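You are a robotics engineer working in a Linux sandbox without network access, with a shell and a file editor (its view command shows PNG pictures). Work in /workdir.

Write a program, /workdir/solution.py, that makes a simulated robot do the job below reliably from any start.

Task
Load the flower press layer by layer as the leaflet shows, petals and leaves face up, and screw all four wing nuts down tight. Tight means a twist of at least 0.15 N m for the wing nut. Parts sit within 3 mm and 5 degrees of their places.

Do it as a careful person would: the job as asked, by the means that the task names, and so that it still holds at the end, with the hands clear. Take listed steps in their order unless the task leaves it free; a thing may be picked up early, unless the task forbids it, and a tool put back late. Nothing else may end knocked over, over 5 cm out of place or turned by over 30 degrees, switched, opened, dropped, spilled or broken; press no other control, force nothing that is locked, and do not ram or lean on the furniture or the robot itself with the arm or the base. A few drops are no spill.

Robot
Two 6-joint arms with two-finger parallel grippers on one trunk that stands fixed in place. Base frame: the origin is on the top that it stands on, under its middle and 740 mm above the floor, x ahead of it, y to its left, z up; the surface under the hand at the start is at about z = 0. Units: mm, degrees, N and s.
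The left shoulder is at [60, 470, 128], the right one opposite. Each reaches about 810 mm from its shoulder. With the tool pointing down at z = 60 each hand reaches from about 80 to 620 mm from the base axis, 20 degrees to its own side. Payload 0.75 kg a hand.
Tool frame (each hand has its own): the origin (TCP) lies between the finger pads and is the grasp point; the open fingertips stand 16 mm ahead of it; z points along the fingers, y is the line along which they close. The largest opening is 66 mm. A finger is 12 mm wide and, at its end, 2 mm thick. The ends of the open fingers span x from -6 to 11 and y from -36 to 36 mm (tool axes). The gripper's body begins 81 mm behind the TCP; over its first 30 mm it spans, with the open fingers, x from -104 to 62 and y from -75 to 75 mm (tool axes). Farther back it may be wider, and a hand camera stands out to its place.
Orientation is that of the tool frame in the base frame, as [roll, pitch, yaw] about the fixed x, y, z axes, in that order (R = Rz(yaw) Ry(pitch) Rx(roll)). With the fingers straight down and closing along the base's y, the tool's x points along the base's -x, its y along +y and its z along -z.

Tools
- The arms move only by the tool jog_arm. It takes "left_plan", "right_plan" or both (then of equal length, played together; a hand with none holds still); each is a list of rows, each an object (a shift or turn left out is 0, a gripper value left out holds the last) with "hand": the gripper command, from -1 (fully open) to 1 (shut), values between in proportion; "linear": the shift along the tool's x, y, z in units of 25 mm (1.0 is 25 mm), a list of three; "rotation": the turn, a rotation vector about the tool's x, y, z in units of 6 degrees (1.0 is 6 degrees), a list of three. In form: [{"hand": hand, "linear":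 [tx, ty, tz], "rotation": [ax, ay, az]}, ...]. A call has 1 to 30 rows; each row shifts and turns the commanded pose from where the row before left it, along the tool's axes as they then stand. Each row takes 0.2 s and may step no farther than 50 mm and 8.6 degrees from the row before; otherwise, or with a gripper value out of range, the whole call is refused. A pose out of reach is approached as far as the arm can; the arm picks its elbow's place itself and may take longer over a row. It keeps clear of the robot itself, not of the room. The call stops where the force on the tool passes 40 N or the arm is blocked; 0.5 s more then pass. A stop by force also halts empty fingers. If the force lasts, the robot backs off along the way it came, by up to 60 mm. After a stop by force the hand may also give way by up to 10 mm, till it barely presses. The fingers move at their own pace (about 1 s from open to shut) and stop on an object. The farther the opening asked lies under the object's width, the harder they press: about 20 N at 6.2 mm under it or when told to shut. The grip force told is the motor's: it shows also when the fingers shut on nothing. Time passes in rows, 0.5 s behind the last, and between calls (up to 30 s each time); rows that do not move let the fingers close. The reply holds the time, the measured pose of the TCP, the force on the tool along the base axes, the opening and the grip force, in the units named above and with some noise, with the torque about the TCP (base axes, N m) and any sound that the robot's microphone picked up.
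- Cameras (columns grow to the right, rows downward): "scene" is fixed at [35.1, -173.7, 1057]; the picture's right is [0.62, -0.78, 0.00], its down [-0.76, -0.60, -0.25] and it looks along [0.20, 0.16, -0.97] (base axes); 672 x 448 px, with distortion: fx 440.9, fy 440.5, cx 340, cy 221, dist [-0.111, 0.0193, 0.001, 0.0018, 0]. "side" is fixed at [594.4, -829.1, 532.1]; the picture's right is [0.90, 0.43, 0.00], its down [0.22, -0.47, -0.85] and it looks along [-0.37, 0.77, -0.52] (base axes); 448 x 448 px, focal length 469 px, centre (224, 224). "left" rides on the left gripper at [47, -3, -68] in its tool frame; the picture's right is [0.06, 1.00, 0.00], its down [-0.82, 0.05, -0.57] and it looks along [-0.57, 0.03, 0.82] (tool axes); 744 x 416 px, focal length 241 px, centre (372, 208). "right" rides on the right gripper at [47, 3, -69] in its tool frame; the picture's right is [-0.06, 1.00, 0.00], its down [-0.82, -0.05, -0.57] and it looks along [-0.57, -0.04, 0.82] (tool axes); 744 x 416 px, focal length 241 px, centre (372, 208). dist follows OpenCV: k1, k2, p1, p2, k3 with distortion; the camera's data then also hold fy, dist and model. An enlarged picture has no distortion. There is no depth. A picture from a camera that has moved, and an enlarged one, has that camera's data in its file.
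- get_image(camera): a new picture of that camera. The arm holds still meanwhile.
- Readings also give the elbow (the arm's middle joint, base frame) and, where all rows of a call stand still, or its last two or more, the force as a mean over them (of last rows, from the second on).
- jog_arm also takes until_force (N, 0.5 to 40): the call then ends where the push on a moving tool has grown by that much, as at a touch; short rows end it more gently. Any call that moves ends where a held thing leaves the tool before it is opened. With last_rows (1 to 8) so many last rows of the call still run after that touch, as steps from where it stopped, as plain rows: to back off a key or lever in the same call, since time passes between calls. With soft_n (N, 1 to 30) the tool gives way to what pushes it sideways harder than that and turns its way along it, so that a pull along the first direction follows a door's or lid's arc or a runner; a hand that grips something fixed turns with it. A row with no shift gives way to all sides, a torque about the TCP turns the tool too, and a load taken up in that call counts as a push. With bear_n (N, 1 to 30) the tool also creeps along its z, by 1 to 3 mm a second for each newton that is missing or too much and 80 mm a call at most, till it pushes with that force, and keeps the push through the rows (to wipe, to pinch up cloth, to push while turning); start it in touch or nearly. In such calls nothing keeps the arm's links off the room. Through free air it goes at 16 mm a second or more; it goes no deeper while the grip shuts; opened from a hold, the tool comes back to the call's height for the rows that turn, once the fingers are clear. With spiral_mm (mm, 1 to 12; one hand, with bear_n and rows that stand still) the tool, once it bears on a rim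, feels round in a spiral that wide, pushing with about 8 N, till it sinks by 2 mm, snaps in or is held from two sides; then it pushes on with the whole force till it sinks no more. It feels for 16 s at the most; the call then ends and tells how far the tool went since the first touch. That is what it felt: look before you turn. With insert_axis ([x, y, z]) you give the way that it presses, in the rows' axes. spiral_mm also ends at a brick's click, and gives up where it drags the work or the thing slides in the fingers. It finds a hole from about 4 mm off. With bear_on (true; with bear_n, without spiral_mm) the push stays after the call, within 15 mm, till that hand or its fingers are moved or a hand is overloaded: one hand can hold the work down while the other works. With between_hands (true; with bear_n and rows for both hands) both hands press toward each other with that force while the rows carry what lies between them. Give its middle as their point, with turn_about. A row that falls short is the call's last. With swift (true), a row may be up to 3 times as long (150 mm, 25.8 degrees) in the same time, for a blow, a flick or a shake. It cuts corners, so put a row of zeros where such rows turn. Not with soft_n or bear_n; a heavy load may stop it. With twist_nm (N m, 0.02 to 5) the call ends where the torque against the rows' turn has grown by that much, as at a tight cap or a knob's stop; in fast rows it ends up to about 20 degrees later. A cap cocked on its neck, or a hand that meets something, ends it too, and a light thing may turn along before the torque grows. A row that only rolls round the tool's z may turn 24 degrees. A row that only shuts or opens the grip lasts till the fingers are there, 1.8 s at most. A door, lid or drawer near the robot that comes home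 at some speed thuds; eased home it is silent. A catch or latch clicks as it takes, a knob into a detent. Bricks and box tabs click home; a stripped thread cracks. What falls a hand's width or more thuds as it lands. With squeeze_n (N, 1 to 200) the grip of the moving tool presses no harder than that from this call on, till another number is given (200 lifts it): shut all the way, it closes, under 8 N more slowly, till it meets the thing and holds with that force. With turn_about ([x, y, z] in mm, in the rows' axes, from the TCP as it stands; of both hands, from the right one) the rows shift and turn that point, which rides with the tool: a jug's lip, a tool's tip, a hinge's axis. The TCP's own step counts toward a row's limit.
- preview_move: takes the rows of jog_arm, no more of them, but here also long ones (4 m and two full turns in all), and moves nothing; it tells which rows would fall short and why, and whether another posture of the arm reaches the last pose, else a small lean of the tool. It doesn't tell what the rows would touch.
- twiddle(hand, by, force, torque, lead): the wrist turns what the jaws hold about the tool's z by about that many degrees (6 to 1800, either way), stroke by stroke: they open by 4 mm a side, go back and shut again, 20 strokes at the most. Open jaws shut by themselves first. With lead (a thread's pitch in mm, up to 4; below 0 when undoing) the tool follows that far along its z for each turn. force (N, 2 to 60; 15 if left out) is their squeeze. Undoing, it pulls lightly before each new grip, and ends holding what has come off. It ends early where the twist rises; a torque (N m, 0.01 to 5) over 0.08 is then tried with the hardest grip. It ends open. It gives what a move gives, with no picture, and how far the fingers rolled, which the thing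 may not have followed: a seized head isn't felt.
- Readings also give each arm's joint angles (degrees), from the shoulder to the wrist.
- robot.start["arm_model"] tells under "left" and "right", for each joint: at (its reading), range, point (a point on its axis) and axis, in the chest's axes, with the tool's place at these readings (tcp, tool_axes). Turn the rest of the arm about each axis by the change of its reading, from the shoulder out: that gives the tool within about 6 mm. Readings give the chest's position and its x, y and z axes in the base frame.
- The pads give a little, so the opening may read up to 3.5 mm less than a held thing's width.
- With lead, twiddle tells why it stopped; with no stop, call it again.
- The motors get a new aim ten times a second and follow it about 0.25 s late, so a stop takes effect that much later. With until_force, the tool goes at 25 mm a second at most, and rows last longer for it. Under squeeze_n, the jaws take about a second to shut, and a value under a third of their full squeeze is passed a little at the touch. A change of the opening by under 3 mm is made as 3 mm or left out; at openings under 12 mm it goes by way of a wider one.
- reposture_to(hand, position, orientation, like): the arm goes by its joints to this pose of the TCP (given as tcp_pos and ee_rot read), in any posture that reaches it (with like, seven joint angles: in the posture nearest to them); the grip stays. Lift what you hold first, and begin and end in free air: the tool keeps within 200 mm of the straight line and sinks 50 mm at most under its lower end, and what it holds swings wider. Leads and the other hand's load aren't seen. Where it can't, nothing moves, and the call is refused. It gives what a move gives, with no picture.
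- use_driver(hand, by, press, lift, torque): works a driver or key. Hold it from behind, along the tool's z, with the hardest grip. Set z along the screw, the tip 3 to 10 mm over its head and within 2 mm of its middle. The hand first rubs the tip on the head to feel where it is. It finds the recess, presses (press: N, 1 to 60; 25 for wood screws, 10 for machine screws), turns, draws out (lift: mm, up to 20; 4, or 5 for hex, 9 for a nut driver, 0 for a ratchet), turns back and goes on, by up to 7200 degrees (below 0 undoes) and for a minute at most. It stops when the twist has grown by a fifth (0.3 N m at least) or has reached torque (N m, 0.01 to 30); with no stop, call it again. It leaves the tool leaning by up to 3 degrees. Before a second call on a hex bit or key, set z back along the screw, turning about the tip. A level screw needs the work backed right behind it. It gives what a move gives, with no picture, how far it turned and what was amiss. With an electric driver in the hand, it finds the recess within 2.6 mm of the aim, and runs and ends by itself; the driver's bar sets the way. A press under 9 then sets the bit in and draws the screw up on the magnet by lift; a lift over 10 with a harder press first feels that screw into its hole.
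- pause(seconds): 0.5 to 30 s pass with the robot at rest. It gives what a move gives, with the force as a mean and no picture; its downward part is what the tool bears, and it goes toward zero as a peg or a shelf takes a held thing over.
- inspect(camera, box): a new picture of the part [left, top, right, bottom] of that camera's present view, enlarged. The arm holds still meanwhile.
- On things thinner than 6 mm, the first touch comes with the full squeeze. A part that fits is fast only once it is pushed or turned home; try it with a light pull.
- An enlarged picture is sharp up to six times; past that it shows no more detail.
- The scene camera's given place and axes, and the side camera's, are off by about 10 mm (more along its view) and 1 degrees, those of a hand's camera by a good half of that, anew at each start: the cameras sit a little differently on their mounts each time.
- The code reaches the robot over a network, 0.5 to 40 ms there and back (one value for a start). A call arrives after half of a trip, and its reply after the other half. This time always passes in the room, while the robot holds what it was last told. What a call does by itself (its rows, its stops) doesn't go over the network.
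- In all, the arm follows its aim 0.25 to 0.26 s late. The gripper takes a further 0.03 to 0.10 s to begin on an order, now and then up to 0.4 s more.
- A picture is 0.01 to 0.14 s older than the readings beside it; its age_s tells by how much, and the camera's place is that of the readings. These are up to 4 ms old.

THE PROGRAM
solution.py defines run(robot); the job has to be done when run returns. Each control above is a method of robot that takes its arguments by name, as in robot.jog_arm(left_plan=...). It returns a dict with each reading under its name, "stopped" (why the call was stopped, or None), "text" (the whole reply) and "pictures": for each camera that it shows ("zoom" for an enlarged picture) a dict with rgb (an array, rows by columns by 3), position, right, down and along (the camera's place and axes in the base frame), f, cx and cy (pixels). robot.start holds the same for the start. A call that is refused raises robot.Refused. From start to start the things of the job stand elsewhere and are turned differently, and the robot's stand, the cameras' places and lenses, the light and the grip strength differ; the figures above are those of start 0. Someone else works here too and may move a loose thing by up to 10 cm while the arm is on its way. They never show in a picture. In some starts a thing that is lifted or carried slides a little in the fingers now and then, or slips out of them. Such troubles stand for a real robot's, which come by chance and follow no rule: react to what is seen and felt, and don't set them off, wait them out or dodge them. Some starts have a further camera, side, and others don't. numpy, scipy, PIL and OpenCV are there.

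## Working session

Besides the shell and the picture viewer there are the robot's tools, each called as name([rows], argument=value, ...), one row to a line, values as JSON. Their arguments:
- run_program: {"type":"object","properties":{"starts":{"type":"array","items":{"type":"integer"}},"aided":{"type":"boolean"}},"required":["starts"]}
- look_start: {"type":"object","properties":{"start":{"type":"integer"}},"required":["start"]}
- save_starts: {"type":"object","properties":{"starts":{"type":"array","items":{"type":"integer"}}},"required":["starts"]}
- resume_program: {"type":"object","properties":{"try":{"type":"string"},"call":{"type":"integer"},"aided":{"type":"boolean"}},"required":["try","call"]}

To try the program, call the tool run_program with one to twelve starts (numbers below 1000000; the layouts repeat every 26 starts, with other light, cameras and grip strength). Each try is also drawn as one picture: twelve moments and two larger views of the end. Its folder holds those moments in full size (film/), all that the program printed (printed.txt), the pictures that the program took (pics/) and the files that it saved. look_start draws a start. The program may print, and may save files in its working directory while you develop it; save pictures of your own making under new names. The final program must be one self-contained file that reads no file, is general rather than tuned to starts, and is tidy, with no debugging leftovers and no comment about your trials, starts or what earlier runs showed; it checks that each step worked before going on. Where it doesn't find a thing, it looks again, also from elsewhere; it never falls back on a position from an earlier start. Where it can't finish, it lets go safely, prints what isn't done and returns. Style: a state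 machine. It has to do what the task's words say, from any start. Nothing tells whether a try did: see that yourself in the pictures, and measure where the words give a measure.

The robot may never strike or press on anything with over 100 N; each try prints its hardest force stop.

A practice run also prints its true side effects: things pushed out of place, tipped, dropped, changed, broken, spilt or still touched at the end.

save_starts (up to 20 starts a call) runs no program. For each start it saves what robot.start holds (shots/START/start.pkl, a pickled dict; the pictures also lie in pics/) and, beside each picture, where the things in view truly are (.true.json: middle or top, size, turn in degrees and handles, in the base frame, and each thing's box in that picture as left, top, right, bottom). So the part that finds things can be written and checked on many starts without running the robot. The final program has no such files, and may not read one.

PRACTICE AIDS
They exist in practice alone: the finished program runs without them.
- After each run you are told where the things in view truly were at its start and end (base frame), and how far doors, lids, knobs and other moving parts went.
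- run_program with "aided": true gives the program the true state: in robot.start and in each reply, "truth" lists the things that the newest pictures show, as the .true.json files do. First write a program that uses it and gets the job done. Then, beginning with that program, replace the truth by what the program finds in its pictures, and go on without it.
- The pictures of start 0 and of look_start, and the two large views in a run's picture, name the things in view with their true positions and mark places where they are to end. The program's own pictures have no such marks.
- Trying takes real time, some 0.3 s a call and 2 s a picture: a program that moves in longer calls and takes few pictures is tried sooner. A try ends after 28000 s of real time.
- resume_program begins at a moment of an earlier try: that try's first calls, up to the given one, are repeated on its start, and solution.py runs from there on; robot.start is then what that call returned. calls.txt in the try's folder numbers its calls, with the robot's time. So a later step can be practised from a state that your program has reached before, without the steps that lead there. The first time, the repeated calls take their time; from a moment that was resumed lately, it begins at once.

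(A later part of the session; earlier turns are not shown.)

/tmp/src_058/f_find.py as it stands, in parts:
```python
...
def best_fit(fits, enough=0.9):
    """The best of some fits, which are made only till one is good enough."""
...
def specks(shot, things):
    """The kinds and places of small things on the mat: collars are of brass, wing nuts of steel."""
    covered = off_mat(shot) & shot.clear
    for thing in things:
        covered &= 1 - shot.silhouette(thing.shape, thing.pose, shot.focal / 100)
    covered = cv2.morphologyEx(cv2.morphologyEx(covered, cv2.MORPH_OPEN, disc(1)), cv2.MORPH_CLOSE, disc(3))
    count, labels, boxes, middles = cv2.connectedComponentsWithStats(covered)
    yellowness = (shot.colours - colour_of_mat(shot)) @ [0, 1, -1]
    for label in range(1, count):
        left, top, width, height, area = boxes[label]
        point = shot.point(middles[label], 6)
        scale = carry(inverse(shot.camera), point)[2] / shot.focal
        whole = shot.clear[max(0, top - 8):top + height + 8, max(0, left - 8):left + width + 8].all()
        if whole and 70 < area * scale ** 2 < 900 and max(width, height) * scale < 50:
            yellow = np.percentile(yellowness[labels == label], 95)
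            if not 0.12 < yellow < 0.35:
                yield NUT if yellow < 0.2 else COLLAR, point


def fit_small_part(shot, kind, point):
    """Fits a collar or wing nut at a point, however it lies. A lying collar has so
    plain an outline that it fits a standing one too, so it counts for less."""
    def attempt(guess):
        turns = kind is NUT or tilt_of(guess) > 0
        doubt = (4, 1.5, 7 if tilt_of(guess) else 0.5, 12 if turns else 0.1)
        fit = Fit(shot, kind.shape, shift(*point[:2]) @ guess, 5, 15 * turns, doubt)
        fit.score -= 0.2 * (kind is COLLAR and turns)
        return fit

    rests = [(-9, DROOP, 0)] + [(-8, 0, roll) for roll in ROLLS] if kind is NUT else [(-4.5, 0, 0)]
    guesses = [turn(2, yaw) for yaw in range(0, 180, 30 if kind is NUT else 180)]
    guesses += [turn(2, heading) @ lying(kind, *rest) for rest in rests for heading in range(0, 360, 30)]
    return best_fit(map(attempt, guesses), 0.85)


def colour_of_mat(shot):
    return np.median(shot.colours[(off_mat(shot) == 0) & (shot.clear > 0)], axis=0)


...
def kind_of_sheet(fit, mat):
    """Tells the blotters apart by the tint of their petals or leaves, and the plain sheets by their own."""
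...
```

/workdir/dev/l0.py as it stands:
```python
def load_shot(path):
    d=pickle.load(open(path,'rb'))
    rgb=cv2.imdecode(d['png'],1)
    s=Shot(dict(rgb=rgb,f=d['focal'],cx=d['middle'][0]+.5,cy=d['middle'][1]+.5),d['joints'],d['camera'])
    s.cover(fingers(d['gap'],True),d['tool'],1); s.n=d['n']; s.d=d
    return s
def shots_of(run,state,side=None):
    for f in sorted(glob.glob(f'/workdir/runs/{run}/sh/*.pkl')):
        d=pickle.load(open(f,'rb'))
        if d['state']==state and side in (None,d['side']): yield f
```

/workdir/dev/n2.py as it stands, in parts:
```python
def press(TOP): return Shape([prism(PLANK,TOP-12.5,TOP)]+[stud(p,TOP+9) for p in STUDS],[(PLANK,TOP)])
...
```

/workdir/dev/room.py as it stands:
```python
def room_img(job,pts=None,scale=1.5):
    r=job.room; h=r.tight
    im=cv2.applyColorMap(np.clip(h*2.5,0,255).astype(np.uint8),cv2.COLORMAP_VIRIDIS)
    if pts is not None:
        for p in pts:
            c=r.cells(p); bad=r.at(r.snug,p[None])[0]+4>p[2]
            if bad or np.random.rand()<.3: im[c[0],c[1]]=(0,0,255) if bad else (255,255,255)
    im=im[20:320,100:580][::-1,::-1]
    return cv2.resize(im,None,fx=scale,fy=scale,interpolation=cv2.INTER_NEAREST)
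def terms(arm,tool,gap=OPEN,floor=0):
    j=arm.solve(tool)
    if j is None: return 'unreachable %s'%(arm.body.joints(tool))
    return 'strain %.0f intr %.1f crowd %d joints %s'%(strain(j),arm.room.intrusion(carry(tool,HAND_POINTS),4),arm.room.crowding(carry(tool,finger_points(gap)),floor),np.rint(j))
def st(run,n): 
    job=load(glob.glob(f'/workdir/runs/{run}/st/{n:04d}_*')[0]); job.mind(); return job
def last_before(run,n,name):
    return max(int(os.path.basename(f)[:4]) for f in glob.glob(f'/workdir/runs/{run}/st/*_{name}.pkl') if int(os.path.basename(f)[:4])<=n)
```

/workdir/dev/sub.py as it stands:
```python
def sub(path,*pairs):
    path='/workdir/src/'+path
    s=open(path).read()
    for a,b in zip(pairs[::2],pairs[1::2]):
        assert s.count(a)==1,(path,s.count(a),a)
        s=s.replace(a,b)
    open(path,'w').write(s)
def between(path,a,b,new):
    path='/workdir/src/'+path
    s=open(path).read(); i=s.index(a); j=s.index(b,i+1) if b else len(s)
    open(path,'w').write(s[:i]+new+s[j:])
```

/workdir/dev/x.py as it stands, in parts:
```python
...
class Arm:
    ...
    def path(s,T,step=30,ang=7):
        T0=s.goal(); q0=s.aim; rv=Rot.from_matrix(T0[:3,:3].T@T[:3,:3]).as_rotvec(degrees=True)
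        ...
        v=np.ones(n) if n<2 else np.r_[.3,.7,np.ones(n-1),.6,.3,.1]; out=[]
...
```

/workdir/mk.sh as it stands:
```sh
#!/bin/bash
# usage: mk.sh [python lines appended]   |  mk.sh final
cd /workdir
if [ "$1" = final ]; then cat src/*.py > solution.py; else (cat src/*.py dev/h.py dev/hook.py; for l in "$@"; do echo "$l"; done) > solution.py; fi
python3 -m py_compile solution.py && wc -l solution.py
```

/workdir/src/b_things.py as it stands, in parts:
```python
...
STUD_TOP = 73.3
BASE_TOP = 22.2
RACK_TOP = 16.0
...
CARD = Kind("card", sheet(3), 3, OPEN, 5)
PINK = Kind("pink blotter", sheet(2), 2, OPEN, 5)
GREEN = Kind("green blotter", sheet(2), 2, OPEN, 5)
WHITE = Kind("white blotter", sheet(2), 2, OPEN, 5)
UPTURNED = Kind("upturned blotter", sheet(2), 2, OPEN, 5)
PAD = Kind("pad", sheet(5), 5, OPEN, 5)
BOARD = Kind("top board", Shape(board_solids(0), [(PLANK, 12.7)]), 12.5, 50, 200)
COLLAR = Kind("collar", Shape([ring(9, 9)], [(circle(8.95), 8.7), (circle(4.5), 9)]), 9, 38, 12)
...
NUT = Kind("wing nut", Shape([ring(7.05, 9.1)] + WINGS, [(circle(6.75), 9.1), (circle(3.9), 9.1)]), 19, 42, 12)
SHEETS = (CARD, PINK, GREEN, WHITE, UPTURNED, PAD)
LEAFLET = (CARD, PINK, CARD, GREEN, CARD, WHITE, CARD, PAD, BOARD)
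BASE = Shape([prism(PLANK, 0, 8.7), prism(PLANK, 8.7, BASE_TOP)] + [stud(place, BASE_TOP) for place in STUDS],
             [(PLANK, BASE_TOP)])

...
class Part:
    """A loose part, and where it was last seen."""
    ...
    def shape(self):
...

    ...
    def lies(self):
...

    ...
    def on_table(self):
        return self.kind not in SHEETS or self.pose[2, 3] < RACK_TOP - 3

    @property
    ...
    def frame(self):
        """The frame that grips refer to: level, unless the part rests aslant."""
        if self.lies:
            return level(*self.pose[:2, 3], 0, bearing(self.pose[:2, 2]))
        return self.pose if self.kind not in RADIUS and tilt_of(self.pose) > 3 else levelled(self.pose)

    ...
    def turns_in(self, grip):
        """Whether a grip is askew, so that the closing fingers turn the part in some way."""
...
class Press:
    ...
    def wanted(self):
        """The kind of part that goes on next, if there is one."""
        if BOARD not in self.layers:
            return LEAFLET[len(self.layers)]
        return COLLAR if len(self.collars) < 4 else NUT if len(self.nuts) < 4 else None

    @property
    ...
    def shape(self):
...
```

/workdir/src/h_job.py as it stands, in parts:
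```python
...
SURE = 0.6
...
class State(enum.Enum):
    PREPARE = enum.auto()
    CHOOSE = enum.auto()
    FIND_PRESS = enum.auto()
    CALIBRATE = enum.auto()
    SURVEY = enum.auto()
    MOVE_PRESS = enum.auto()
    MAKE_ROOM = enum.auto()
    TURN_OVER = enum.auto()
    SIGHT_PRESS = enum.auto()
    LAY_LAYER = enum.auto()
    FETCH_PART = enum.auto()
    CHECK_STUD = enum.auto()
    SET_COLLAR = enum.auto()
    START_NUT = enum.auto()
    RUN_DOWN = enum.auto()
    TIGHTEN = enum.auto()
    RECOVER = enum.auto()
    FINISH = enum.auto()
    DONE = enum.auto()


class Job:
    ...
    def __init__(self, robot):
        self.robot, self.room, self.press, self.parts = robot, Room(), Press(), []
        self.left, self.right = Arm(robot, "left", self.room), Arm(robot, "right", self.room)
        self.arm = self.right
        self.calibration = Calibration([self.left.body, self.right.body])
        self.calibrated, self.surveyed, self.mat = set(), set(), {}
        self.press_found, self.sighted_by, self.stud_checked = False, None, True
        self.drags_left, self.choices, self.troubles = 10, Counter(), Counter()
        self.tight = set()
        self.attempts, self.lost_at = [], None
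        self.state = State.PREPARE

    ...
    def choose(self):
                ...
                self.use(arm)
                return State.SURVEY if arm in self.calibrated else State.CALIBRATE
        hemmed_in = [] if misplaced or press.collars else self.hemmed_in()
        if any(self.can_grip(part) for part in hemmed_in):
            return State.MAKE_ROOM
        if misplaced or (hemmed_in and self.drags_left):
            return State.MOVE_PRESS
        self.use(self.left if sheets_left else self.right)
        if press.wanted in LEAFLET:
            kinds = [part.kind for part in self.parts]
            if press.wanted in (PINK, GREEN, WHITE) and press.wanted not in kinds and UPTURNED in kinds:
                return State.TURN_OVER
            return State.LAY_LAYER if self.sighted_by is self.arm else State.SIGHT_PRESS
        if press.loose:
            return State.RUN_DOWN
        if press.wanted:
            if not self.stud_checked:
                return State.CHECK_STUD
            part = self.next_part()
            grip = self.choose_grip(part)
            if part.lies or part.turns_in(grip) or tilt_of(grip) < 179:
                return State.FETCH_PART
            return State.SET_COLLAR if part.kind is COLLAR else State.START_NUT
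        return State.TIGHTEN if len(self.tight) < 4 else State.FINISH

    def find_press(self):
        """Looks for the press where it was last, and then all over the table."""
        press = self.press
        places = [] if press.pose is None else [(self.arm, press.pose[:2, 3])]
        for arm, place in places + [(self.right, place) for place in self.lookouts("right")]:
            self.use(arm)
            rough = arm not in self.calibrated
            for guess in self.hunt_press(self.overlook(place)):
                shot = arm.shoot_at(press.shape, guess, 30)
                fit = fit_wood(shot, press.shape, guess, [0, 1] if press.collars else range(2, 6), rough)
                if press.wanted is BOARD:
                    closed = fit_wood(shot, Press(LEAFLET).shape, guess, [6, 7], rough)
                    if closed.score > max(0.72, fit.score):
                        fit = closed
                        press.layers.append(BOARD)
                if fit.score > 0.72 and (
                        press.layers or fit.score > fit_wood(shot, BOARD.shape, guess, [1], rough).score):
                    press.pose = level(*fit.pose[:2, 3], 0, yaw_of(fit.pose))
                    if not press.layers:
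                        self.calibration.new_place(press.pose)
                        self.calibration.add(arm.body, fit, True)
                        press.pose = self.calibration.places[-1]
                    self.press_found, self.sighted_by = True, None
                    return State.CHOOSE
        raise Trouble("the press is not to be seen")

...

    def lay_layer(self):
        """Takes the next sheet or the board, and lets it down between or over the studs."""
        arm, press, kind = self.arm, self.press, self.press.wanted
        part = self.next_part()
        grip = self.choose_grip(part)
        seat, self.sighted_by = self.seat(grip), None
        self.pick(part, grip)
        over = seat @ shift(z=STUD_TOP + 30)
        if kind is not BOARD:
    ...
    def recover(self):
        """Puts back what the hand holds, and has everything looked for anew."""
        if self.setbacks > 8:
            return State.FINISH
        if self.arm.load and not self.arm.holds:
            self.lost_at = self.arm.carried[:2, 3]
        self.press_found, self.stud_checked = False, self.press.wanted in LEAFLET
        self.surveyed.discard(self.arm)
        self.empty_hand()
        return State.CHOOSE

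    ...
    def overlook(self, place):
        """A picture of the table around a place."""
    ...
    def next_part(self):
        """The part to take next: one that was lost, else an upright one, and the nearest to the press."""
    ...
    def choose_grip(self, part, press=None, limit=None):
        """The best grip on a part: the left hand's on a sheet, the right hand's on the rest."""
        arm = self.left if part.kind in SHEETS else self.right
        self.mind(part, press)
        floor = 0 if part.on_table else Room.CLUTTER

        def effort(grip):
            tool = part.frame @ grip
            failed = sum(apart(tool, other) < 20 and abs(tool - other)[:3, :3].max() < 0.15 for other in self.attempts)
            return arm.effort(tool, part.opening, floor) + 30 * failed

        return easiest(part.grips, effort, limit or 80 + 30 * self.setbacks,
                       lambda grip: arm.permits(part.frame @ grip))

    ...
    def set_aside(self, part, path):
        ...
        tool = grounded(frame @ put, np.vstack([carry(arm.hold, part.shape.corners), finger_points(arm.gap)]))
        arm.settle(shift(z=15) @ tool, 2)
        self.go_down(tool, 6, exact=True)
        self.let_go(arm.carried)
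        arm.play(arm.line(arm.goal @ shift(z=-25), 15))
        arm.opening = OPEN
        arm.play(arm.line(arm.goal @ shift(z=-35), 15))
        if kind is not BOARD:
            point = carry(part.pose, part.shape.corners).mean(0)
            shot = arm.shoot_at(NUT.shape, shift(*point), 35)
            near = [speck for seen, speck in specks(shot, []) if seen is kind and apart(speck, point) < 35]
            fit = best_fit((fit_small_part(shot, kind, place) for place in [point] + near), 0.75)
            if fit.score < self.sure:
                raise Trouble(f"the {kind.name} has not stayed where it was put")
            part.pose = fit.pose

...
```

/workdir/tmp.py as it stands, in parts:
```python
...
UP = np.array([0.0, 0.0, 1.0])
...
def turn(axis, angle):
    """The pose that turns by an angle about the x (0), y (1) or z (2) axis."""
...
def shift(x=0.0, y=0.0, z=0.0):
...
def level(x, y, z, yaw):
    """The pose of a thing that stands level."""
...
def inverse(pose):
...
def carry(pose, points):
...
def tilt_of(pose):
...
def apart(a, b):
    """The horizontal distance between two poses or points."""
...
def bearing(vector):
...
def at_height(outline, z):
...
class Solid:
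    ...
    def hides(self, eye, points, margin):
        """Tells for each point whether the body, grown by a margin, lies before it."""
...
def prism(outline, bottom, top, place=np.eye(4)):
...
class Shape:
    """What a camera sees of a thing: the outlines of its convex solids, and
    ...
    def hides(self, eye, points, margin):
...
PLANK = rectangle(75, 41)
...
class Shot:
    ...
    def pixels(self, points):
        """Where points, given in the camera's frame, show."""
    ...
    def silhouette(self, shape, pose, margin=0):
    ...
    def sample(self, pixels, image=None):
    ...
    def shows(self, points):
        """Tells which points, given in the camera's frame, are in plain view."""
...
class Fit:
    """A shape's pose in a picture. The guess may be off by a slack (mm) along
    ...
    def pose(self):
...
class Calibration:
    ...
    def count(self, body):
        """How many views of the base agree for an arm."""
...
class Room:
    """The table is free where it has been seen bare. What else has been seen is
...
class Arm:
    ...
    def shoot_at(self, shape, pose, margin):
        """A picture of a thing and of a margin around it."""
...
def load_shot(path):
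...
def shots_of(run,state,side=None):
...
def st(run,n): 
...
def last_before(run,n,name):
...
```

View /workdir/v/a.jpg

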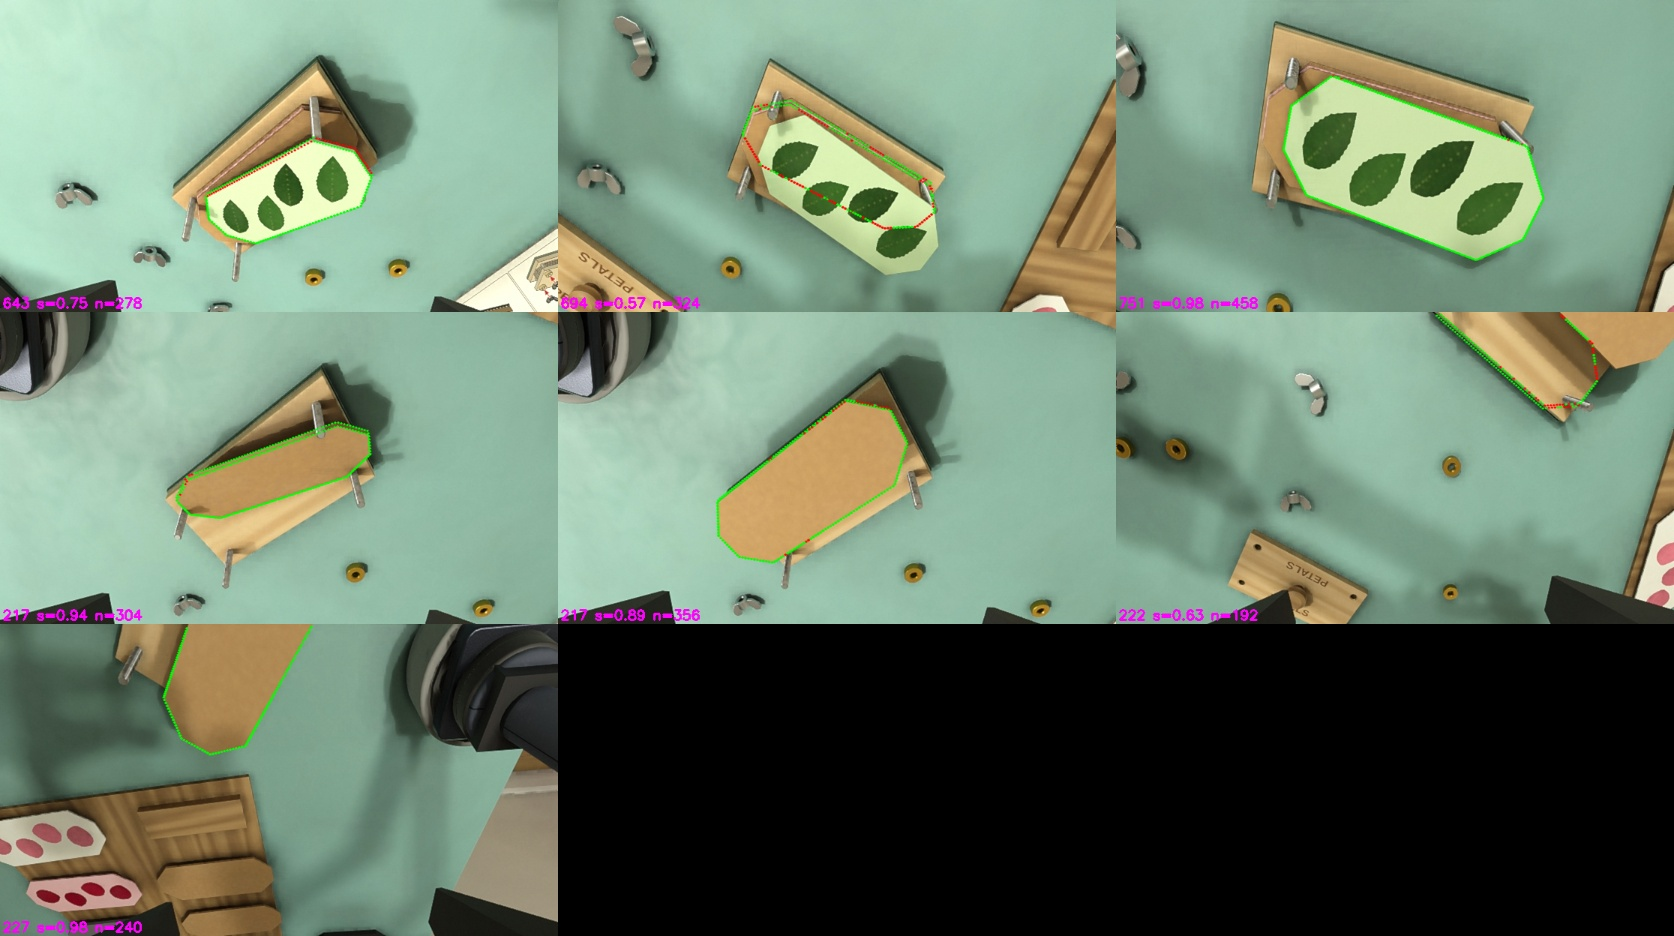

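```bash
cd /workdir && echo 0 > counter.txt; ./mk.sh 'STOP_AT=lambda j: j.state is State.CHECK_STUD or j.setbacks>1' 'RESUME="/workdir/runs/059_start215/st/0810_START_NUT.pkl"' 'FIX=lambda j: SMALL_DROPS(j,[NEXT_OF([(42,12,14),(-35,-15,22),(10,28,18)])])'
```

```text
2360 solution.py
```

resume_program(try="059_start215", call=810)

```text
start 215: the program ran to its end; ended at 1306 s after 49 calls; force stops 0; side effects: none; picture: runs/067_start215/film.png
truly, at the start (base frame, mm): press base middle [127.0, -61.0, 37.0], turned 102.0 degrees; press card middle [252.0, 125.0, 18.0], turned 2.0 degrees; blotter middle [422.0, 225.0, 17.0], turned 2.0 degrees; press card middle [246.0, 215.0, 18.0], turned 4.0 degrees; blotter middle [411.0, 405.0, 17.0], turned 5.0 degrees; press card middle [240.0, 304.0, 18.0], turned 5.0 degrees; blotter middle [427.0, 136.0, 17.0], turned 5.0 degrees; press card middle [235.0, 394.0, 18.0], turned 2.0 degrees; press pad middle [416.0, 315.0, 19.0], turned 4.0 degrees; top board middle [435.0, -305.0, 19.0], turned -127.0 degrees; collar middle [270.0, -387.0, 5.0], turned 34.0 degrees; collar middle [265.0, -440.0, 5.0], turned -133.0 degrees; collar middle [305.0, -120.0, 5.0], turned 145.0 degrees; collar middle [455.0, -117.0, 5.0], turned 174.0 degrees; wing nut middle [151.0, -217.0, 7.0], turned 41.0 degrees; wing nut middle [233.0, -246.0, 7.0], turned 21.0 degrees
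truly, at the end (base frame, mm): press base middle [192.0, -61.0, 37.0], turned 55.0 degrees; press card middle [191.0, -60.0, 24.0], turned 54.0 degrees; blotter middle [190.0, -59.0, 26.0], turned 55.0 degrees; press card middle [192.0, -59.0, 28.0], turned 54.0 degrees; blotter middle [191.0, -60.0, 31.0], turned 55.0 degrees; press card middle [193.0, -62.0, 33.0], turned 55.0 degrees; blotter middle [194.0, -62.0, 36.0], turned -125.0 degrees; press card middle [193.0, -62.0, 38.0], turned 54.0 degrees; press pad middle [194.0, -60.0, 42.0], turned 55.0 degrees; top board middle [192.0, -60.0, 64.0], turned 55.0 degrees; collar middle [179.0, -127.0, 61.0], turned 109.0 degrees; collar middle [205.0, 6.0, 61.0], turned -69.0 degrees; collar middle [134.0, -95.0, 61.0], turned -132.0 degrees; collar middle [252.0, -26.0, 61.0], turned -124.0 degrees; wing nut middle [133.0, -95.0, 76.0], turned 111.0 degrees; wing nut middle [179.0, -96.0, 66.0], turned -46.0 degrees
[828] START_NUT: practice drop (42, 12, 14)
stop at CHECK_STUD 859 1305.6
calls 859 time 1305.6
```

resume_program(try="059_start215", call=810)

```text
start 215: the program ran to its end; ended at 1308 s after 54 calls; force stops 0; side effects: none; picture: runs/068_start215/film.png
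truly, at the start (base frame, mm): press base middle [127.0, -61.0, 37.0], turned 102.0 degrees; press card middle [252.0, 125.0, 18.0], turned 2.0 degrees; blotter middle [422.0, 225.0, 17.0], turned 2.0 degrees; press card middle [246.0, 215.0, 18.0], turned 4.0 degrees; blotter middle [411.0, 405.0, 17.0], turned 5.0 degrees; press card middle [240.0, 304.0, 18.0], turned 5.0 degrees; blotter middle [427.0, 136.0, 17.0], turned 5.0 degrees; press card middle [235.0, 394.0, 18.0], turned 2.0 degrees; press pad middle [416.0, 315.0, 19.0], turned 4.0 degrees; top board middle [435.0, -305.0, 19.0], turned -127.0 degrees; collar middle [270.0, -387.0, 5.0], turned 34.0 degrees; collar middle [265.0, -440.0, 5.0], turned -133.0 degrees; collar middle [305.0, -120.0, 5.0], turned 145.0 degrees; collar middle [455.0, -117.0, 5.0], turned 174.0 degrees; wing nut middle [151.0, -217.0, 7.0], turned 41.0 degrees; wing nut middle [233.0, -246.0, 7.0], turned 21.0 degrees
truly, at the end (base frame, mm): press base middle [192.0, -61.0, 37.0], turned 55.0 degrees; press card middle [191.0, -60.0, 24.0], turned 54.0 degrees; blotter middle [190.0, -59.0, 26.0], turned 55.0 degrees; press card middle [193.0, -62.0, 38.0], turned 54.0 degrees; top board middle [192.0, -60.0, 64.0], turned 55.0 degrees; collar middle [179.0, -127.0, 61.0], turned 109.0 degrees; collar middle [205.0, 6.0, 61.0], turned -69.0 degrees; collar middle [134.0, -95.0, 61.0], turned -132.0 degrees; collar middle [252.0, -26.0, 61.0], turned -124.0 degrees; wing nut middle [133.0, -95.0, 76.0], turned 111.0 degrees; wing nut middle [201.0, -19.0, 66.0], turned 114.0 degrees; wing nut middle [329.0, -285.0, 7.0], turned 90.0 degrees; wing nut middle [209.0, -419.0, 7.0], turned -122.0 degrees; slat board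 middle [331.0, 265.0, 8.0], turned -86.0 degrees
[828] START_NUT: practice drop (-35, -15, 22)
stop at CHECK_STUD 864 1307.6
calls 864 time 1307.6
```

```bash
cd /workdir && cat > dev/t2.py <<'E'
ims=[]
cases=[]
for run in ('067_start215','068_start215'):
    cases.append((run,int(os.path.basename(list(shots_of(run,'FIND_PRESS'))[-1])[:4])))
for run,n in (('059_start214',1376),('059_start214',1533),('058_start12',1867),('059_start212',767),('059_start218',1410),('059_start208',1182),('059_start227',1192)):
    cases.append((run,max(k for k in (int(os.path.basename(f)[:4]) for f in shots_of(run,'FIND_PRESS')) if k<=n+10)))
for run,n in cases:
    s=load_shot(f'runs/{run}/sh/{n:04d}.pkl'); job=st(run,last_before(run,n,'SURVEY')); press=job.press
    b=s.silhouette(Shape([prism(PLANK,press.top-.1,press.top)]),press.pose)
    y=s.colours[...,1]-s.colours[...,2]; r=s.colours[...,0]-s.colours[...,1]
    wy=np.median(y[b>0]); wr=np.median(r[b>0]); print(run,n,wy,wr)
    x0,y0,w,h=cv2.boundingRect(b); sl=np.s_[max(0,y0-15):y0+h+15,max(0,x0-15):x0+w+15]
    a=cv2.resize(s.rgb[...,::-1][sl],(300,200))
    c=cv2.resize(cv2.applyColorMap(np.clip(128+(y-wy)*250,0,255).astype(np.uint8),cv2.COLORMAP_JET)[sl],(300,200))
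    ims.append(np.hstack([a,c]))
while len(ims)%3: ims.append(ims[0]*0)
cv2.imwrite('v/a.jpg',np.vstack([np.hstack(ims[i:i+3]) for i in range(0,len(ims),3)]))
E
cat solution.py dev/l0.py dev/room.py dev/t2.py > tmp.py && python3 tmp.py
```

```text
067_start215 839 0.37433672 0.1716373
068_start215 844 0.37636137 0.17105627
059_start214 1375 0.35755038 0.1956265
059_start214 1533 0.35649705 0.19547534
058_start12 1867 0.28341675 0.17271328
059_start212 767 0.35738993 0.17385745
059_start218 1409 0.31896114 0.15172815
059_start208 1180 0.38043833 0.21434999
059_start227 1191 0.34304094 0.17913437
```

View /workdir/v/a.jpg

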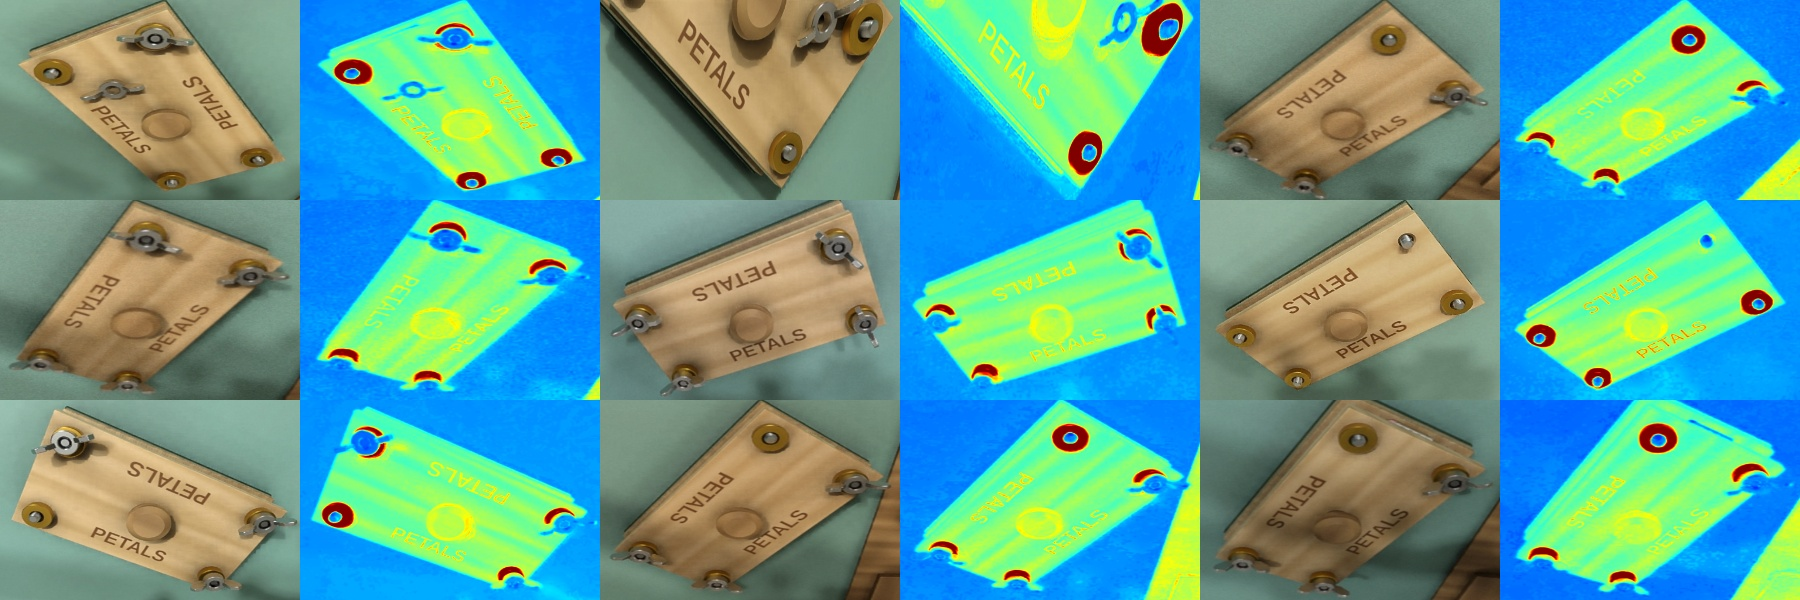

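```bash
cd /workdir && python3 - <<'E'
import sys; sys.path.insert(0,'dev'); from sub import *
sub('b_things.py',
'''LEAFLET = (CARD, PINK, CARD, GREEN, CARD, WHITE, CARD, PAD, BOARD)
''','''LEAFLET = (CARD, PINK, CARD, GREEN, CARD, WHITE, CARD, PAD, BOARD)
ORDER = LEAFLET + 4 * (COLLAR,) + 4 * (NUT,)
''',
'''        return self.kind not in SHEETS or self.pose[2, 3] < RACK_TOP - 3
''','''        return self.pose[2, 3] < (RACK_TOP - 3 if self.kind in SHEETS else BASE_TOP)

    @property
    def floor(self):
        """The height of what the part rests on: the table, the rack or the press."""
        return 0 if self.on_table else carry(self.pose, self.shape.corners)[:, 2].min()
''',
'''            return level(*self.pose[:2, 3], 0, bearing(self.pose[:2, 2]))''',
'''            return level(*self.pose[:2, 3], self.floor, bearing(self.pose[:2, 2]))''',
'''        if BOARD not in self.layers:
            return LEAFLET[len(self.layers)]
        return COLLAR if len(self.collars) < 4 else NUT if len(self.nuts) < 4 else None
''','''        return ORDER[self.progress] if self.progress < len(ORDER) else None
''')
sub('f_find.py',
'''                yield NUT if yellow < 0.2 else COLLAR, point
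''','''                yield NUT if yellow < 0.2 else COLLAR, point * [1, 1, 0]


def speck_on_board(shot, press):
    """The place of a stray collar (yellower than the wood) or wing nut (bluer) on the top board, or None."""
    view = inverse(shot.camera) @ press.pose
    points = at_height(np.mgrid[-71:72, -37:38].reshape(2, -1).T, press.top + 3)
    points = points[~press.shape.hides(inverse(view)[:3, 3], points, 2) & shot.shows(carry(view, points))]
    yellowness = shot.sample(shot.pixels(carry(view, points))[None])[0] @ [0, 1, -1]
    yellowness -= np.median(yellowness)
    odd = points[yellowness > 0.4 if press.wanted is COLLAR else yellowness < -0.14]
    return carry(press.pose, np.median(odd, axis=0) - 3 * UP) if len(odd) > 40 else None
''',
'''    """Fits a collar or wing nut at a point, however it lies. A lying collar has so''',
'''    """Fits a collar or wing nut over a point, however it lies. A lying collar has so''',
'''        fit = Fit(shot, kind.shape, shift(*point[:2]) @ guess, 5, 15 * turns, doubt)''',
'''        fit = Fit(shot, kind.shape, shift(*point) @ guess, 5, 15 * turns, doubt)''',
'''def colour_of_mat(shot):''',
'''def fit_askew(shot, press):
    """Fits the wanted layer where it has caught on the studs."""
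    def attempt(pitch, roll, slack):
        z = press.top + abs(pitch) + abs(roll) / 2 if pitch or roll else STUD_TOP
        guess = press.pose @ shift(z=z) @ turn(1, pitch) @ turn(0, roll)
        rough = Fit(shot, press.wanted.shape, guess, slack, 0.8 * slack, (10, 10, 10, 10))
        return Fit(shot, press.wanted.shape, rough.pose, 4, 3, (6, 6, 6, 6))

    return best_fit(itertools.starmap(attempt, itertools.product((20, -20, 0), (0, 30, -30), (10, 22))))


def colour_of_mat(shot):''')
sub('h_job.py',
'''    LAY_LAYER = enum.auto()
''','''    SEARCH_PRESS = enum.auto()
    LAY_LAYER = enum.auto()
''',
'''        self.press_found, self.sighted_by, self.stud_checked = False, None, True
''','''        self.press_found, self.sighted_by = False, None
        self.stud_checked, self.press_searched = True, True
''',
'''                if fit.score > 0.72 and (
''','''                unmoved = self.setbacks and press.pose is not None and apart(fit.pose, press.pose) < 4
                if fit.score > (SURE if unmoved else 0.72) and (
''',
'''    def lay_layer(self):''',
'''    def search_press(self):
        """Looks whether a part that is missing has fallen onto the press."""
        arm, press, kind = self.arm, self.press, self.press.wanted
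        self.press_searched = True
        self.overlook(press.pose[:2, 3])
        shot = arm.shoot_at(press.shape, press.pose, 30)
        if kind in LEAFLET:
            fit = fit_askew(shot, press)
            there = fit.score > 0.72 and (kind is BOARD or kind_of_sheet(fit, self.mat[arm]) is kind)
        else:
            point = speck_on_board(shot, press)
            fit = point is not None and fit_small_part(arm.shoot_at(NUT.shape, shift(*point), 15), kind, point)
            there = fit and fit.score > self.sure
        if there:
            self.parts.append(Part(kind, fit.pose))
            self.lost_at = fit.pose[:2, 3]
        return State.CHOOSE

    def lay_layer(self):''',
'''        self.press_found, self.stud_checked = False, self.press.wanted in LEAFLET
''','''        self.press_found, self.press_searched = False, False
        self.stud_checked = self.press.wanted in LEAFLET
''',
'''        floor = 0 if part.on_table else Room.CLUTTER
''','''        floor = 0 if part.on_table else max(Room.CLUTTER, part.floor + 3)
''',
'''            point = carry(part.pose, part.shape.corners).mean(0)
''','''            point = carry(part.pose, part.shape.corners).mean(0) * [1, 1, 0]
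''')
between('h_job.py','''        if press.wanted in LEAFLET:
            kinds = [part.kind for part in self.parts]''','''    def find_press(self):''',
'''        if press.loose:
            return State.RUN_DOWN
        if press.wanted:
            return self.choose_for_next_part()
        return State.TIGHTEN if len(self.tight) < 4 else State.FINISH

    def choose_for_next_part(self):
        """What is to be done first so that the next part goes on."""
        kind, kinds = self.press.wanted, [part.kind for part in self.parts]
        if kind in LEAFLET and self.sighted_by is not self.arm:
            return State.SIGHT_PRESS
        if not self.stud_checked:
            return State.CHECK_STUD
        if kinds.count(kind) < ORDER[self.press.progress:].count(kind):
            if kind in (PINK, GREEN, WHITE) and UPTURNED in kinds:
                return State.TURN_OVER
            if not self.press_searched:
                return State.SEARCH_PRESS
        if kind in LEAFLET:
            return State.LAY_LAYER
        part = self.next_part()
        grip = self.choose_grip(part)
        if part.lies or part.turns_in(grip) or tilt_of(grip) < 179:
            return State.FETCH_PART
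        return State.SET_COLLAR if kind is COLLAR else State.START_NUT

''')
E
grep -n "def between" -A8 dev/sub.py; sed -n 84,135p src/h_job.py; echo 0 > counter.txt; ./mk.sh 'STOP_AT=lambda j: j.state is State.RUN_DOWN or j.setbacks>3' 'RESUME="/workdir/runs/059_start215/st/0810_START_NUT.pkl"' 'FIX=lambda j: (setattr(j,"press_searched",True),SMALL_DROPS(j,[NEXT_OF([(42,12,14),(-35,-15,22),(10,28,18)])]))'
```

```text
8:def between(path,a,b,new):
9-    path='/workdir/src/'+path
10-    s=open(path).read(); i=s.index(a); j=s.index(b,i+1) if b else len(s)
11-    open(path,'w').write(s[:i]+new+s[j:])
            shot = arm.shoot(box=(272, 104, 472, 216))
            shot.clear[3:-3, 3:-3] = 1
            shape, doubt = fingers(arm.gap), (8, 8, 0.6, 0.6)
            rough = (Fit(shot, shape, arm.tool @ shift(z=z), 10, 0, doubt) for z in (0, -8, 8))
            fit = best_fit(Fit(shot, shape, fit.pose, 2, 0, doubt) for fit in rough)
            if fit.score > 0.7:
                self.calibration.add(arm.body, fit, False)
            arm.grip(OPEN)
        return State.CHOOSE

    def choose(self):
        """Takes the first thing that is still to be done."""
        press = self.press
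        self.mind()
        self.choices[press.progress] += 1
        if self.choices[press.progress] > 70:
            return State.FINISH
        if not self.press_found:
            return State.FIND_PRESS
        sheets_left = press.wanted in SHEETS
        misplaced = self.drags_left and not press.collars and awkwardness(press.pose, sheets_left) > (
            25 if press.layers else 8)
        with_left = sheets_left and (press.pose[1, 3] > 0 or not misplaced)
        for arm in [self.right] + [self.left] * bool(with_left):
            if arm not in self.surveyed:
                self.use(arm)
                return State.SURVEY if arm in self.calibrated else State.CALIBRATE
        hemmed_in = [] if misplaced or press.collars else self.hemmed_in()
        if any(self.can_grip(part) for part in hemmed_in):
            return State.MAKE_ROOM
        if misplaced or (hemmed_in and self.drags_left):
            return State.MOVE_PRESS
        self.use(self.left if sheets_left else self.right)
        if press.loose:
            return State.RUN_DOWN
        if press.wanted:
            return self.choose_for_next_part()
        return State.TIGHTEN if len(self.tight) < 4 else State.FINISH

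    def choose_for_next_part(self):
        """What is to be done first so that the next part goes on."""
        kind, kinds = self.press.wanted, [part.kind for part in self.parts]
        if kind in LEAFLET and self.sighted_by is not self.arm:
            return State.SIGHT_PRESS
        if not self.stud_checked:
            return State.CHECK_STUD
        if kinds.count(kind) < ORDER[self.press.progress:].count(kind):
            if kind in (PINK, GREEN, WHITE) and UPTURNED in kinds:
                return State.TURN_OVER
            if not self.press_searched:
                return State.SEARCH_PRESS
        if kind in LEAFLET:
2417 solution.py
```

resume_program(try="059_start215", call=810)

```text
start 215: the program ran to its end; ended at 1401 s after 109 calls; force stops 0; side effects: none; picture: runs/069_start215/film.png
truly, at the start (base frame, mm): press base middle [127.0, -61.0, 37.0], turned 102.0 degrees; press card middle [252.0, 125.0, 18.0], turned 2.0 degrees; blotter middle [422.0, 225.0, 17.0], turned 2.0 degrees; press card middle [246.0, 215.0, 18.0], turned 4.0 degrees; blotter middle [411.0, 405.0, 17.0], turned 5.0 degrees; press card middle [240.0, 304.0, 18.0], turned 5.0 degrees; blotter middle [427.0, 136.0, 17.0], turned 5.0 degrees; press card middle [235.0, 394.0, 18.0], turned 2.0 degrees; press pad middle [416.0, 315.0, 19.0], turned 4.0 degrees; top board middle [435.0, -305.0, 19.0], turned -127.0 degrees; collar middle [270.0, -387.0, 5.0], turned 34.0 degrees; collar middle [265.0, -440.0, 5.0], turned -133.0 degrees; collar middle [305.0, -120.0, 5.0], turned 145.0 degrees; collar middle [455.0, -117.0, 5.0], turned 174.0 degrees; wing nut middle [151.0, -217.0, 7.0], turned 41.0 degrees; wing nut middle [233.0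, -246.0, 7.0], turned 21.0 degrees
truly, at the end (base frame, mm): press base middle [192.0, -61.0, 37.0], turned 54.0 degrees; press card middle [192.0, -59.0, 28.0], turned 54.0 degrees; blotter middle [191.0, -60.0, 31.0], turned 54.0 degrees; top board middle [193.0, -60.0, 64.0], turned 55.0 degrees; collar middle [206.0, 5.0, 61.0], turned -69.0 degrees; collar middle [134.0, -95.0, 61.0], turned -133.0 degrees; collar middle [252.0, -27.0, 61.0], turned -124.0 degrees; wing nut middle [133.0, -95.0, 76.0], turned 111.0 degrees; wing nut middle [251.0, -27.0, 80.0], turned 89.0 degrees; wing nut middle [329.0, -285.0, 7.0], turned 90.0 degrees; wing nut middle [209.0, -419.0, 7.0], turned -122.0 degrees; slat board middle [331.0, 265.0, 8.0], turned -86.0 degrees; leaflet middle [643.0, -90.0, 133.0], turned -87.0 degrees
[828] START_NUT: practice drop (42, 12, 14)
stop at RUN_DOWN 919 1401.4
calls 919 time 1401.4
```

resume_program(try="059_start215", call=810)

```text
start 215: the program ran to its end; ended at 1363 s after 85 calls; force stops 0; side effects: none; picture: runs/070_start215/film.png
truly, at the start (base frame, mm): press base middle [127.0, -61.0, 37.0], turned 102.0 degrees; press card middle [252.0, 125.0, 18.0], turned 2.0 degrees; blotter middle [422.0, 225.0, 17.0], turned 2.0 degrees; press card middle [246.0, 215.0, 18.0], turned 4.0 degrees; blotter middle [411.0, 405.0, 17.0], turned 5.0 degrees; press card middle [240.0, 304.0, 18.0], turned 5.0 degrees; blotter middle [427.0, 136.0, 17.0], turned 5.0 degrees; press card middle [235.0, 394.0, 18.0], turned 2.0 degrees; press pad middle [416.0, 315.0, 19.0], turned 4.0 degrees; top board middle [435.0, -305.0, 19.0], turned -127.0 degrees; collar middle [270.0, -387.0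, 5.0], turned 34.0 degrees; collar middle [265.0, -440.0, 5.0], turned -133.0 degrees; collar middle [305.0, -120.0, 5.0], turned 145.0 degrees; collar middle [455.0, -117.0, 5.0], turned 174.0 degrees; wing nut middle [151.0, -217.0, 7.0], turned 41.0 degrees; wing nut middle [233.0, -246.0, 7.0], turned 21.0 degrees
truly, at the end (base frame, mm): press base middle [192.0, -61.0, 37.0], turned 55.0 degrees; press card middle [192.0, -59.0, 28.0], turned 54.0 degrees; blotter middle [191.0, -59.0, 31.0], turned 55.0 degrees; press card middle [193.0, -62.0, 33.0], turned 55.0 degrees; top board middle [193.0, -60.0, 64.0], turned 55.0 degrees; collar middle [205.0, 6.0, 61.0], turned -68.0 degrees; collar middle [134.0, -95.0, 61.0], turned -132.0 degrees; collar middle [252.0, -26.0, 61.0], turned -124.0 degrees; wing nut middle [134.0, -95.0, 76.0], turned 111.0 degrees; wing nut middle [251.0, -26.0, 80.0], turned -77.0 degrees; wing nut middle [329.0, -285.0, 7.0], turned 90.0 degrees; wing nut middle [209.0, -419.0, 7.0], turned -122.0 degrees; slat board middle [331.0, 265.0, 8.0], turned -86.0 degrees; leaflet middle [643.0, -90.0, 133.0], turned -87.0 degrees
[828] START_NUT: practice drop (-35, -15, 22)
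stop at RUN_DOWN 895 1362.5
calls 895 time 1362.5
```

```bash
cd /workdir && grep -E '==|!!' runs/069_start215/trace.txt | cut -c1-100; echo 0 > counter.txt; ./mk.sh 'STOP_AT=lambda j: j.state is State.RUN_DOWN or j.setbacks>3' 'RESUME="/workdir/runs/059_start215/st/0810_START_NUT.pkl"' 'FIX=lambda j: (setattr(j,"press_searched",True),SMALL_DROPS(j,[NEXT_OF([(14,3,28),(-52,-22,19),(-13,-6,28)])]))'
```

```text
[810 1224s] == START_NUT right L9 C4 N1 (190.7 -58.6 -0.1 y-126.0 t0.0)
[828 1257s] !! TROUBLE practice drop (42, 12, 14)
[828 1257s] == RECOVER right L9 C4 N1 (190.7 -58.6 -0.1 y-126.0 t0.0)
[835 1273s] == FIND_PRESS right L9 C4 N1 (190.7 -58.6 -0.1 y-126.0 t0.0)
[839 1278s] == SURVEY right L9 C4 N1 (189.9 -60.6 0.0 y-125.3 t0.0)
[859 1307s] == CHECK_STUD right L9 C4 N1 (189.9 -60.6 0.0 y-125.3 t0.0)
[862 1311s] == SEARCH_PRESS right L9 C4 N1 (190.1 -60.0 0.9 y-125.2 t0.0)
[866 1315s] == FETCH_PART right L9 C4 N1 (190.1 -60.0 0.9 y-125.2 t0.0)
[892 1359s] == START_NUT right L9 C4 N1 (190.1 -60.0 0.9 y-125.2 t0.0)
[919 1401s] == RUN_DOWN right L9 C4 N2 (190.2 -59.3 1.1 y-125.2 t0.0)
2417 solution.py
```

resume_program(try="059_start215", call=810)

```text
start 215: the program ran to its end; ended at 1407 s after 114 calls; force stops 0; side effects: none; picture: runs/071_start215/film.png
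truly, at the start (base frame, mm): press base middle [127.0, -61.0, 37.0], turned 102.0 degrees; press card middle [252.0, 125.0, 18.0], turned 2.0 degrees; blotter middle [422.0, 225.0, 17.0], turned 2.0 degrees; press card middle [246.0, 215.0, 18.0], turned 4.0 degrees; blotter middle [411.0, 405.0, 17.0], turned 5.0 degrees; press card middle [240.0, 304.0, 18.0], turned 5.0 degrees; blotter middle [427.0, 136.0, 17.0], turned 5.0 degrees; press card middle [235.0, 394.0, 18.0], turned 2.0 degrees; press pad middle [416.0, 315.0, 19.0], turned 4.0 degrees; top board middle [435.0, -305.0, 19.0], turned -127.0 degrees; collar middle [270.0, -387.0, 5.0], turned 34.0 degrees; collar middle [265.0, -440.0, 5.0], turned -133.0 degrees; collar middle [305.0, -120.0, 5.0], turned 145.0 degrees; collar middle [455.0, -117.0, 5.0], turned 174.0 degrees; wing nut middle [151.0, -217.0, 7.0], turned 41.0 degrees; wing nut middle [233.0, -246.0, 7.0], turned 21.0 degrees
truly, at the end (base frame, mm): press base middle [192.0, -61.0, 37.0], turned 55.0 degrees; press card middle [192.0, -59.0, 28.0], turned 54.0 degrees; blotter middle [191.0, -60.0, 31.0], turned 54.0 degrees; top board middle [192.0, -60.0, 64.0], turned 55.0 degrees; collar middle [206.0, 6.0, 61.0], turned -69.0 degrees; collar middle [134.0, -95.0, 61.0], turned -132.0 degrees; collar middle [252.0, -26.0, 61.0], turned -124.0 degrees; wing nut middle [133.0, -95.0, 76.0], turned 111.0 degrees; wing nut middle [178.0, -78.0, 72.0], turned 56.0 degrees; wing nut middle [251.0, -26.0, 80.0], turned 101.0 degrees; wing nut middle [209.0, -419.0, 7.0], turned -122.0 degrees; slat board middle [331.0, 265.0, 8.0], turned -86.0 degrees; leaflet middle [643.0, -90.0, 133.0], turned -87.0 degrees
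[827] START_NUT: practice drop (14, 3, 28)
stop at RUN_DOWN 924 1407.1
calls 924 time 1407.1
```

resume_program(try="059_start215", call=810)

```text
start 215: the program ran to its end; ended at 1457 s after 146 calls; force stops 0; side effects: none; picture: runs/072_start215/film.png
truly, at the start (base frame, mm): press base middle [127.0, -61.0, 37.0], turned 102.0 degrees; press card middle [252.0, 125.0, 18.0], turned 2.0 degrees; blotter middle [422.0, 225.0, 17.0], turned 2.0 degrees; press card middle [246.0, 215.0, 18.0], turned 4.0 degrees; blotter middle [411.0, 405.0, 17.0], turned 5.0 degrees; press card middle [240.0, 304.0, 18.0], turned 5.0 degrees; blotter middle [427.0, 136.0, 17.0], turned 5.0 degrees; press card middle [235.0, 394.0, 18.0], turned 2.0 degrees; press pad middle [416.0, 315.0, 19.0], turned 4.0 degrees; top board middle [435.0, -305.0, 19.0], turned -127.0 degrees; collar middle [270.0, -387.0, 5.0], turned 34.0 degrees; collar middle [265.0, -440.0, 5.0], turned -133.0 degrees; collar middle [305.0, -120.0, 5.0], turned 145.0 degrees; collar middle [455.0, -117.0, 5.0], turned 174.0 degrees; wing nut middle [151.0, -217.0, 7.0], turned 41.0 degrees; wing nut middle [233.0, -246.0, 7.0], turned 21.0 degrees
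truly, at the end (base frame, mm): press base middle [193.0, -61.0, 37.0], turned 55.0 degrees; press card middle [193.0, -60.0, 28.0], turned 54.0 degrees; blotter middle [192.0, -60.0, 31.0], turned 54.0 degrees; press card middle [194.0, -62.0, 33.0], turned 54.0 degrees; blotter middle [194.0, -62.0, 36.0], turned -125.0 degrees; top board middle [193.0, -61.0, 64.0], turned 54.0 degrees; collar middle [206.0, 6.0, 61.0], turned -63.0 degrees; collar middle [135.0, -95.0, 61.0], turned -133.0 degrees; collar middle [252.0, -27.0, 61.0], turned -122.0 degrees; wing nut middle [134.0, -95.0, 76.0], turned 111.0 degrees; wing nut middle [251.0, -27.0, 80.0], turned -106.0 degrees; wing nut middle [329.0, -285.0, 7.0], turned 90.0 degrees; wing nut middle [209.0, -419.0, 7.0], turned -122.0 degrees; slat board middle [331.0, 265.0, 8.0], turned -86.0 degrees; leaflet middle [643.0, -90.0, 133.0], turned -87.0 degrees
[827] START_NUT: practice drop (-52, -22, 19)
stop at RUN_DOWN 956 1457.0
calls 956 time 1457.0
```

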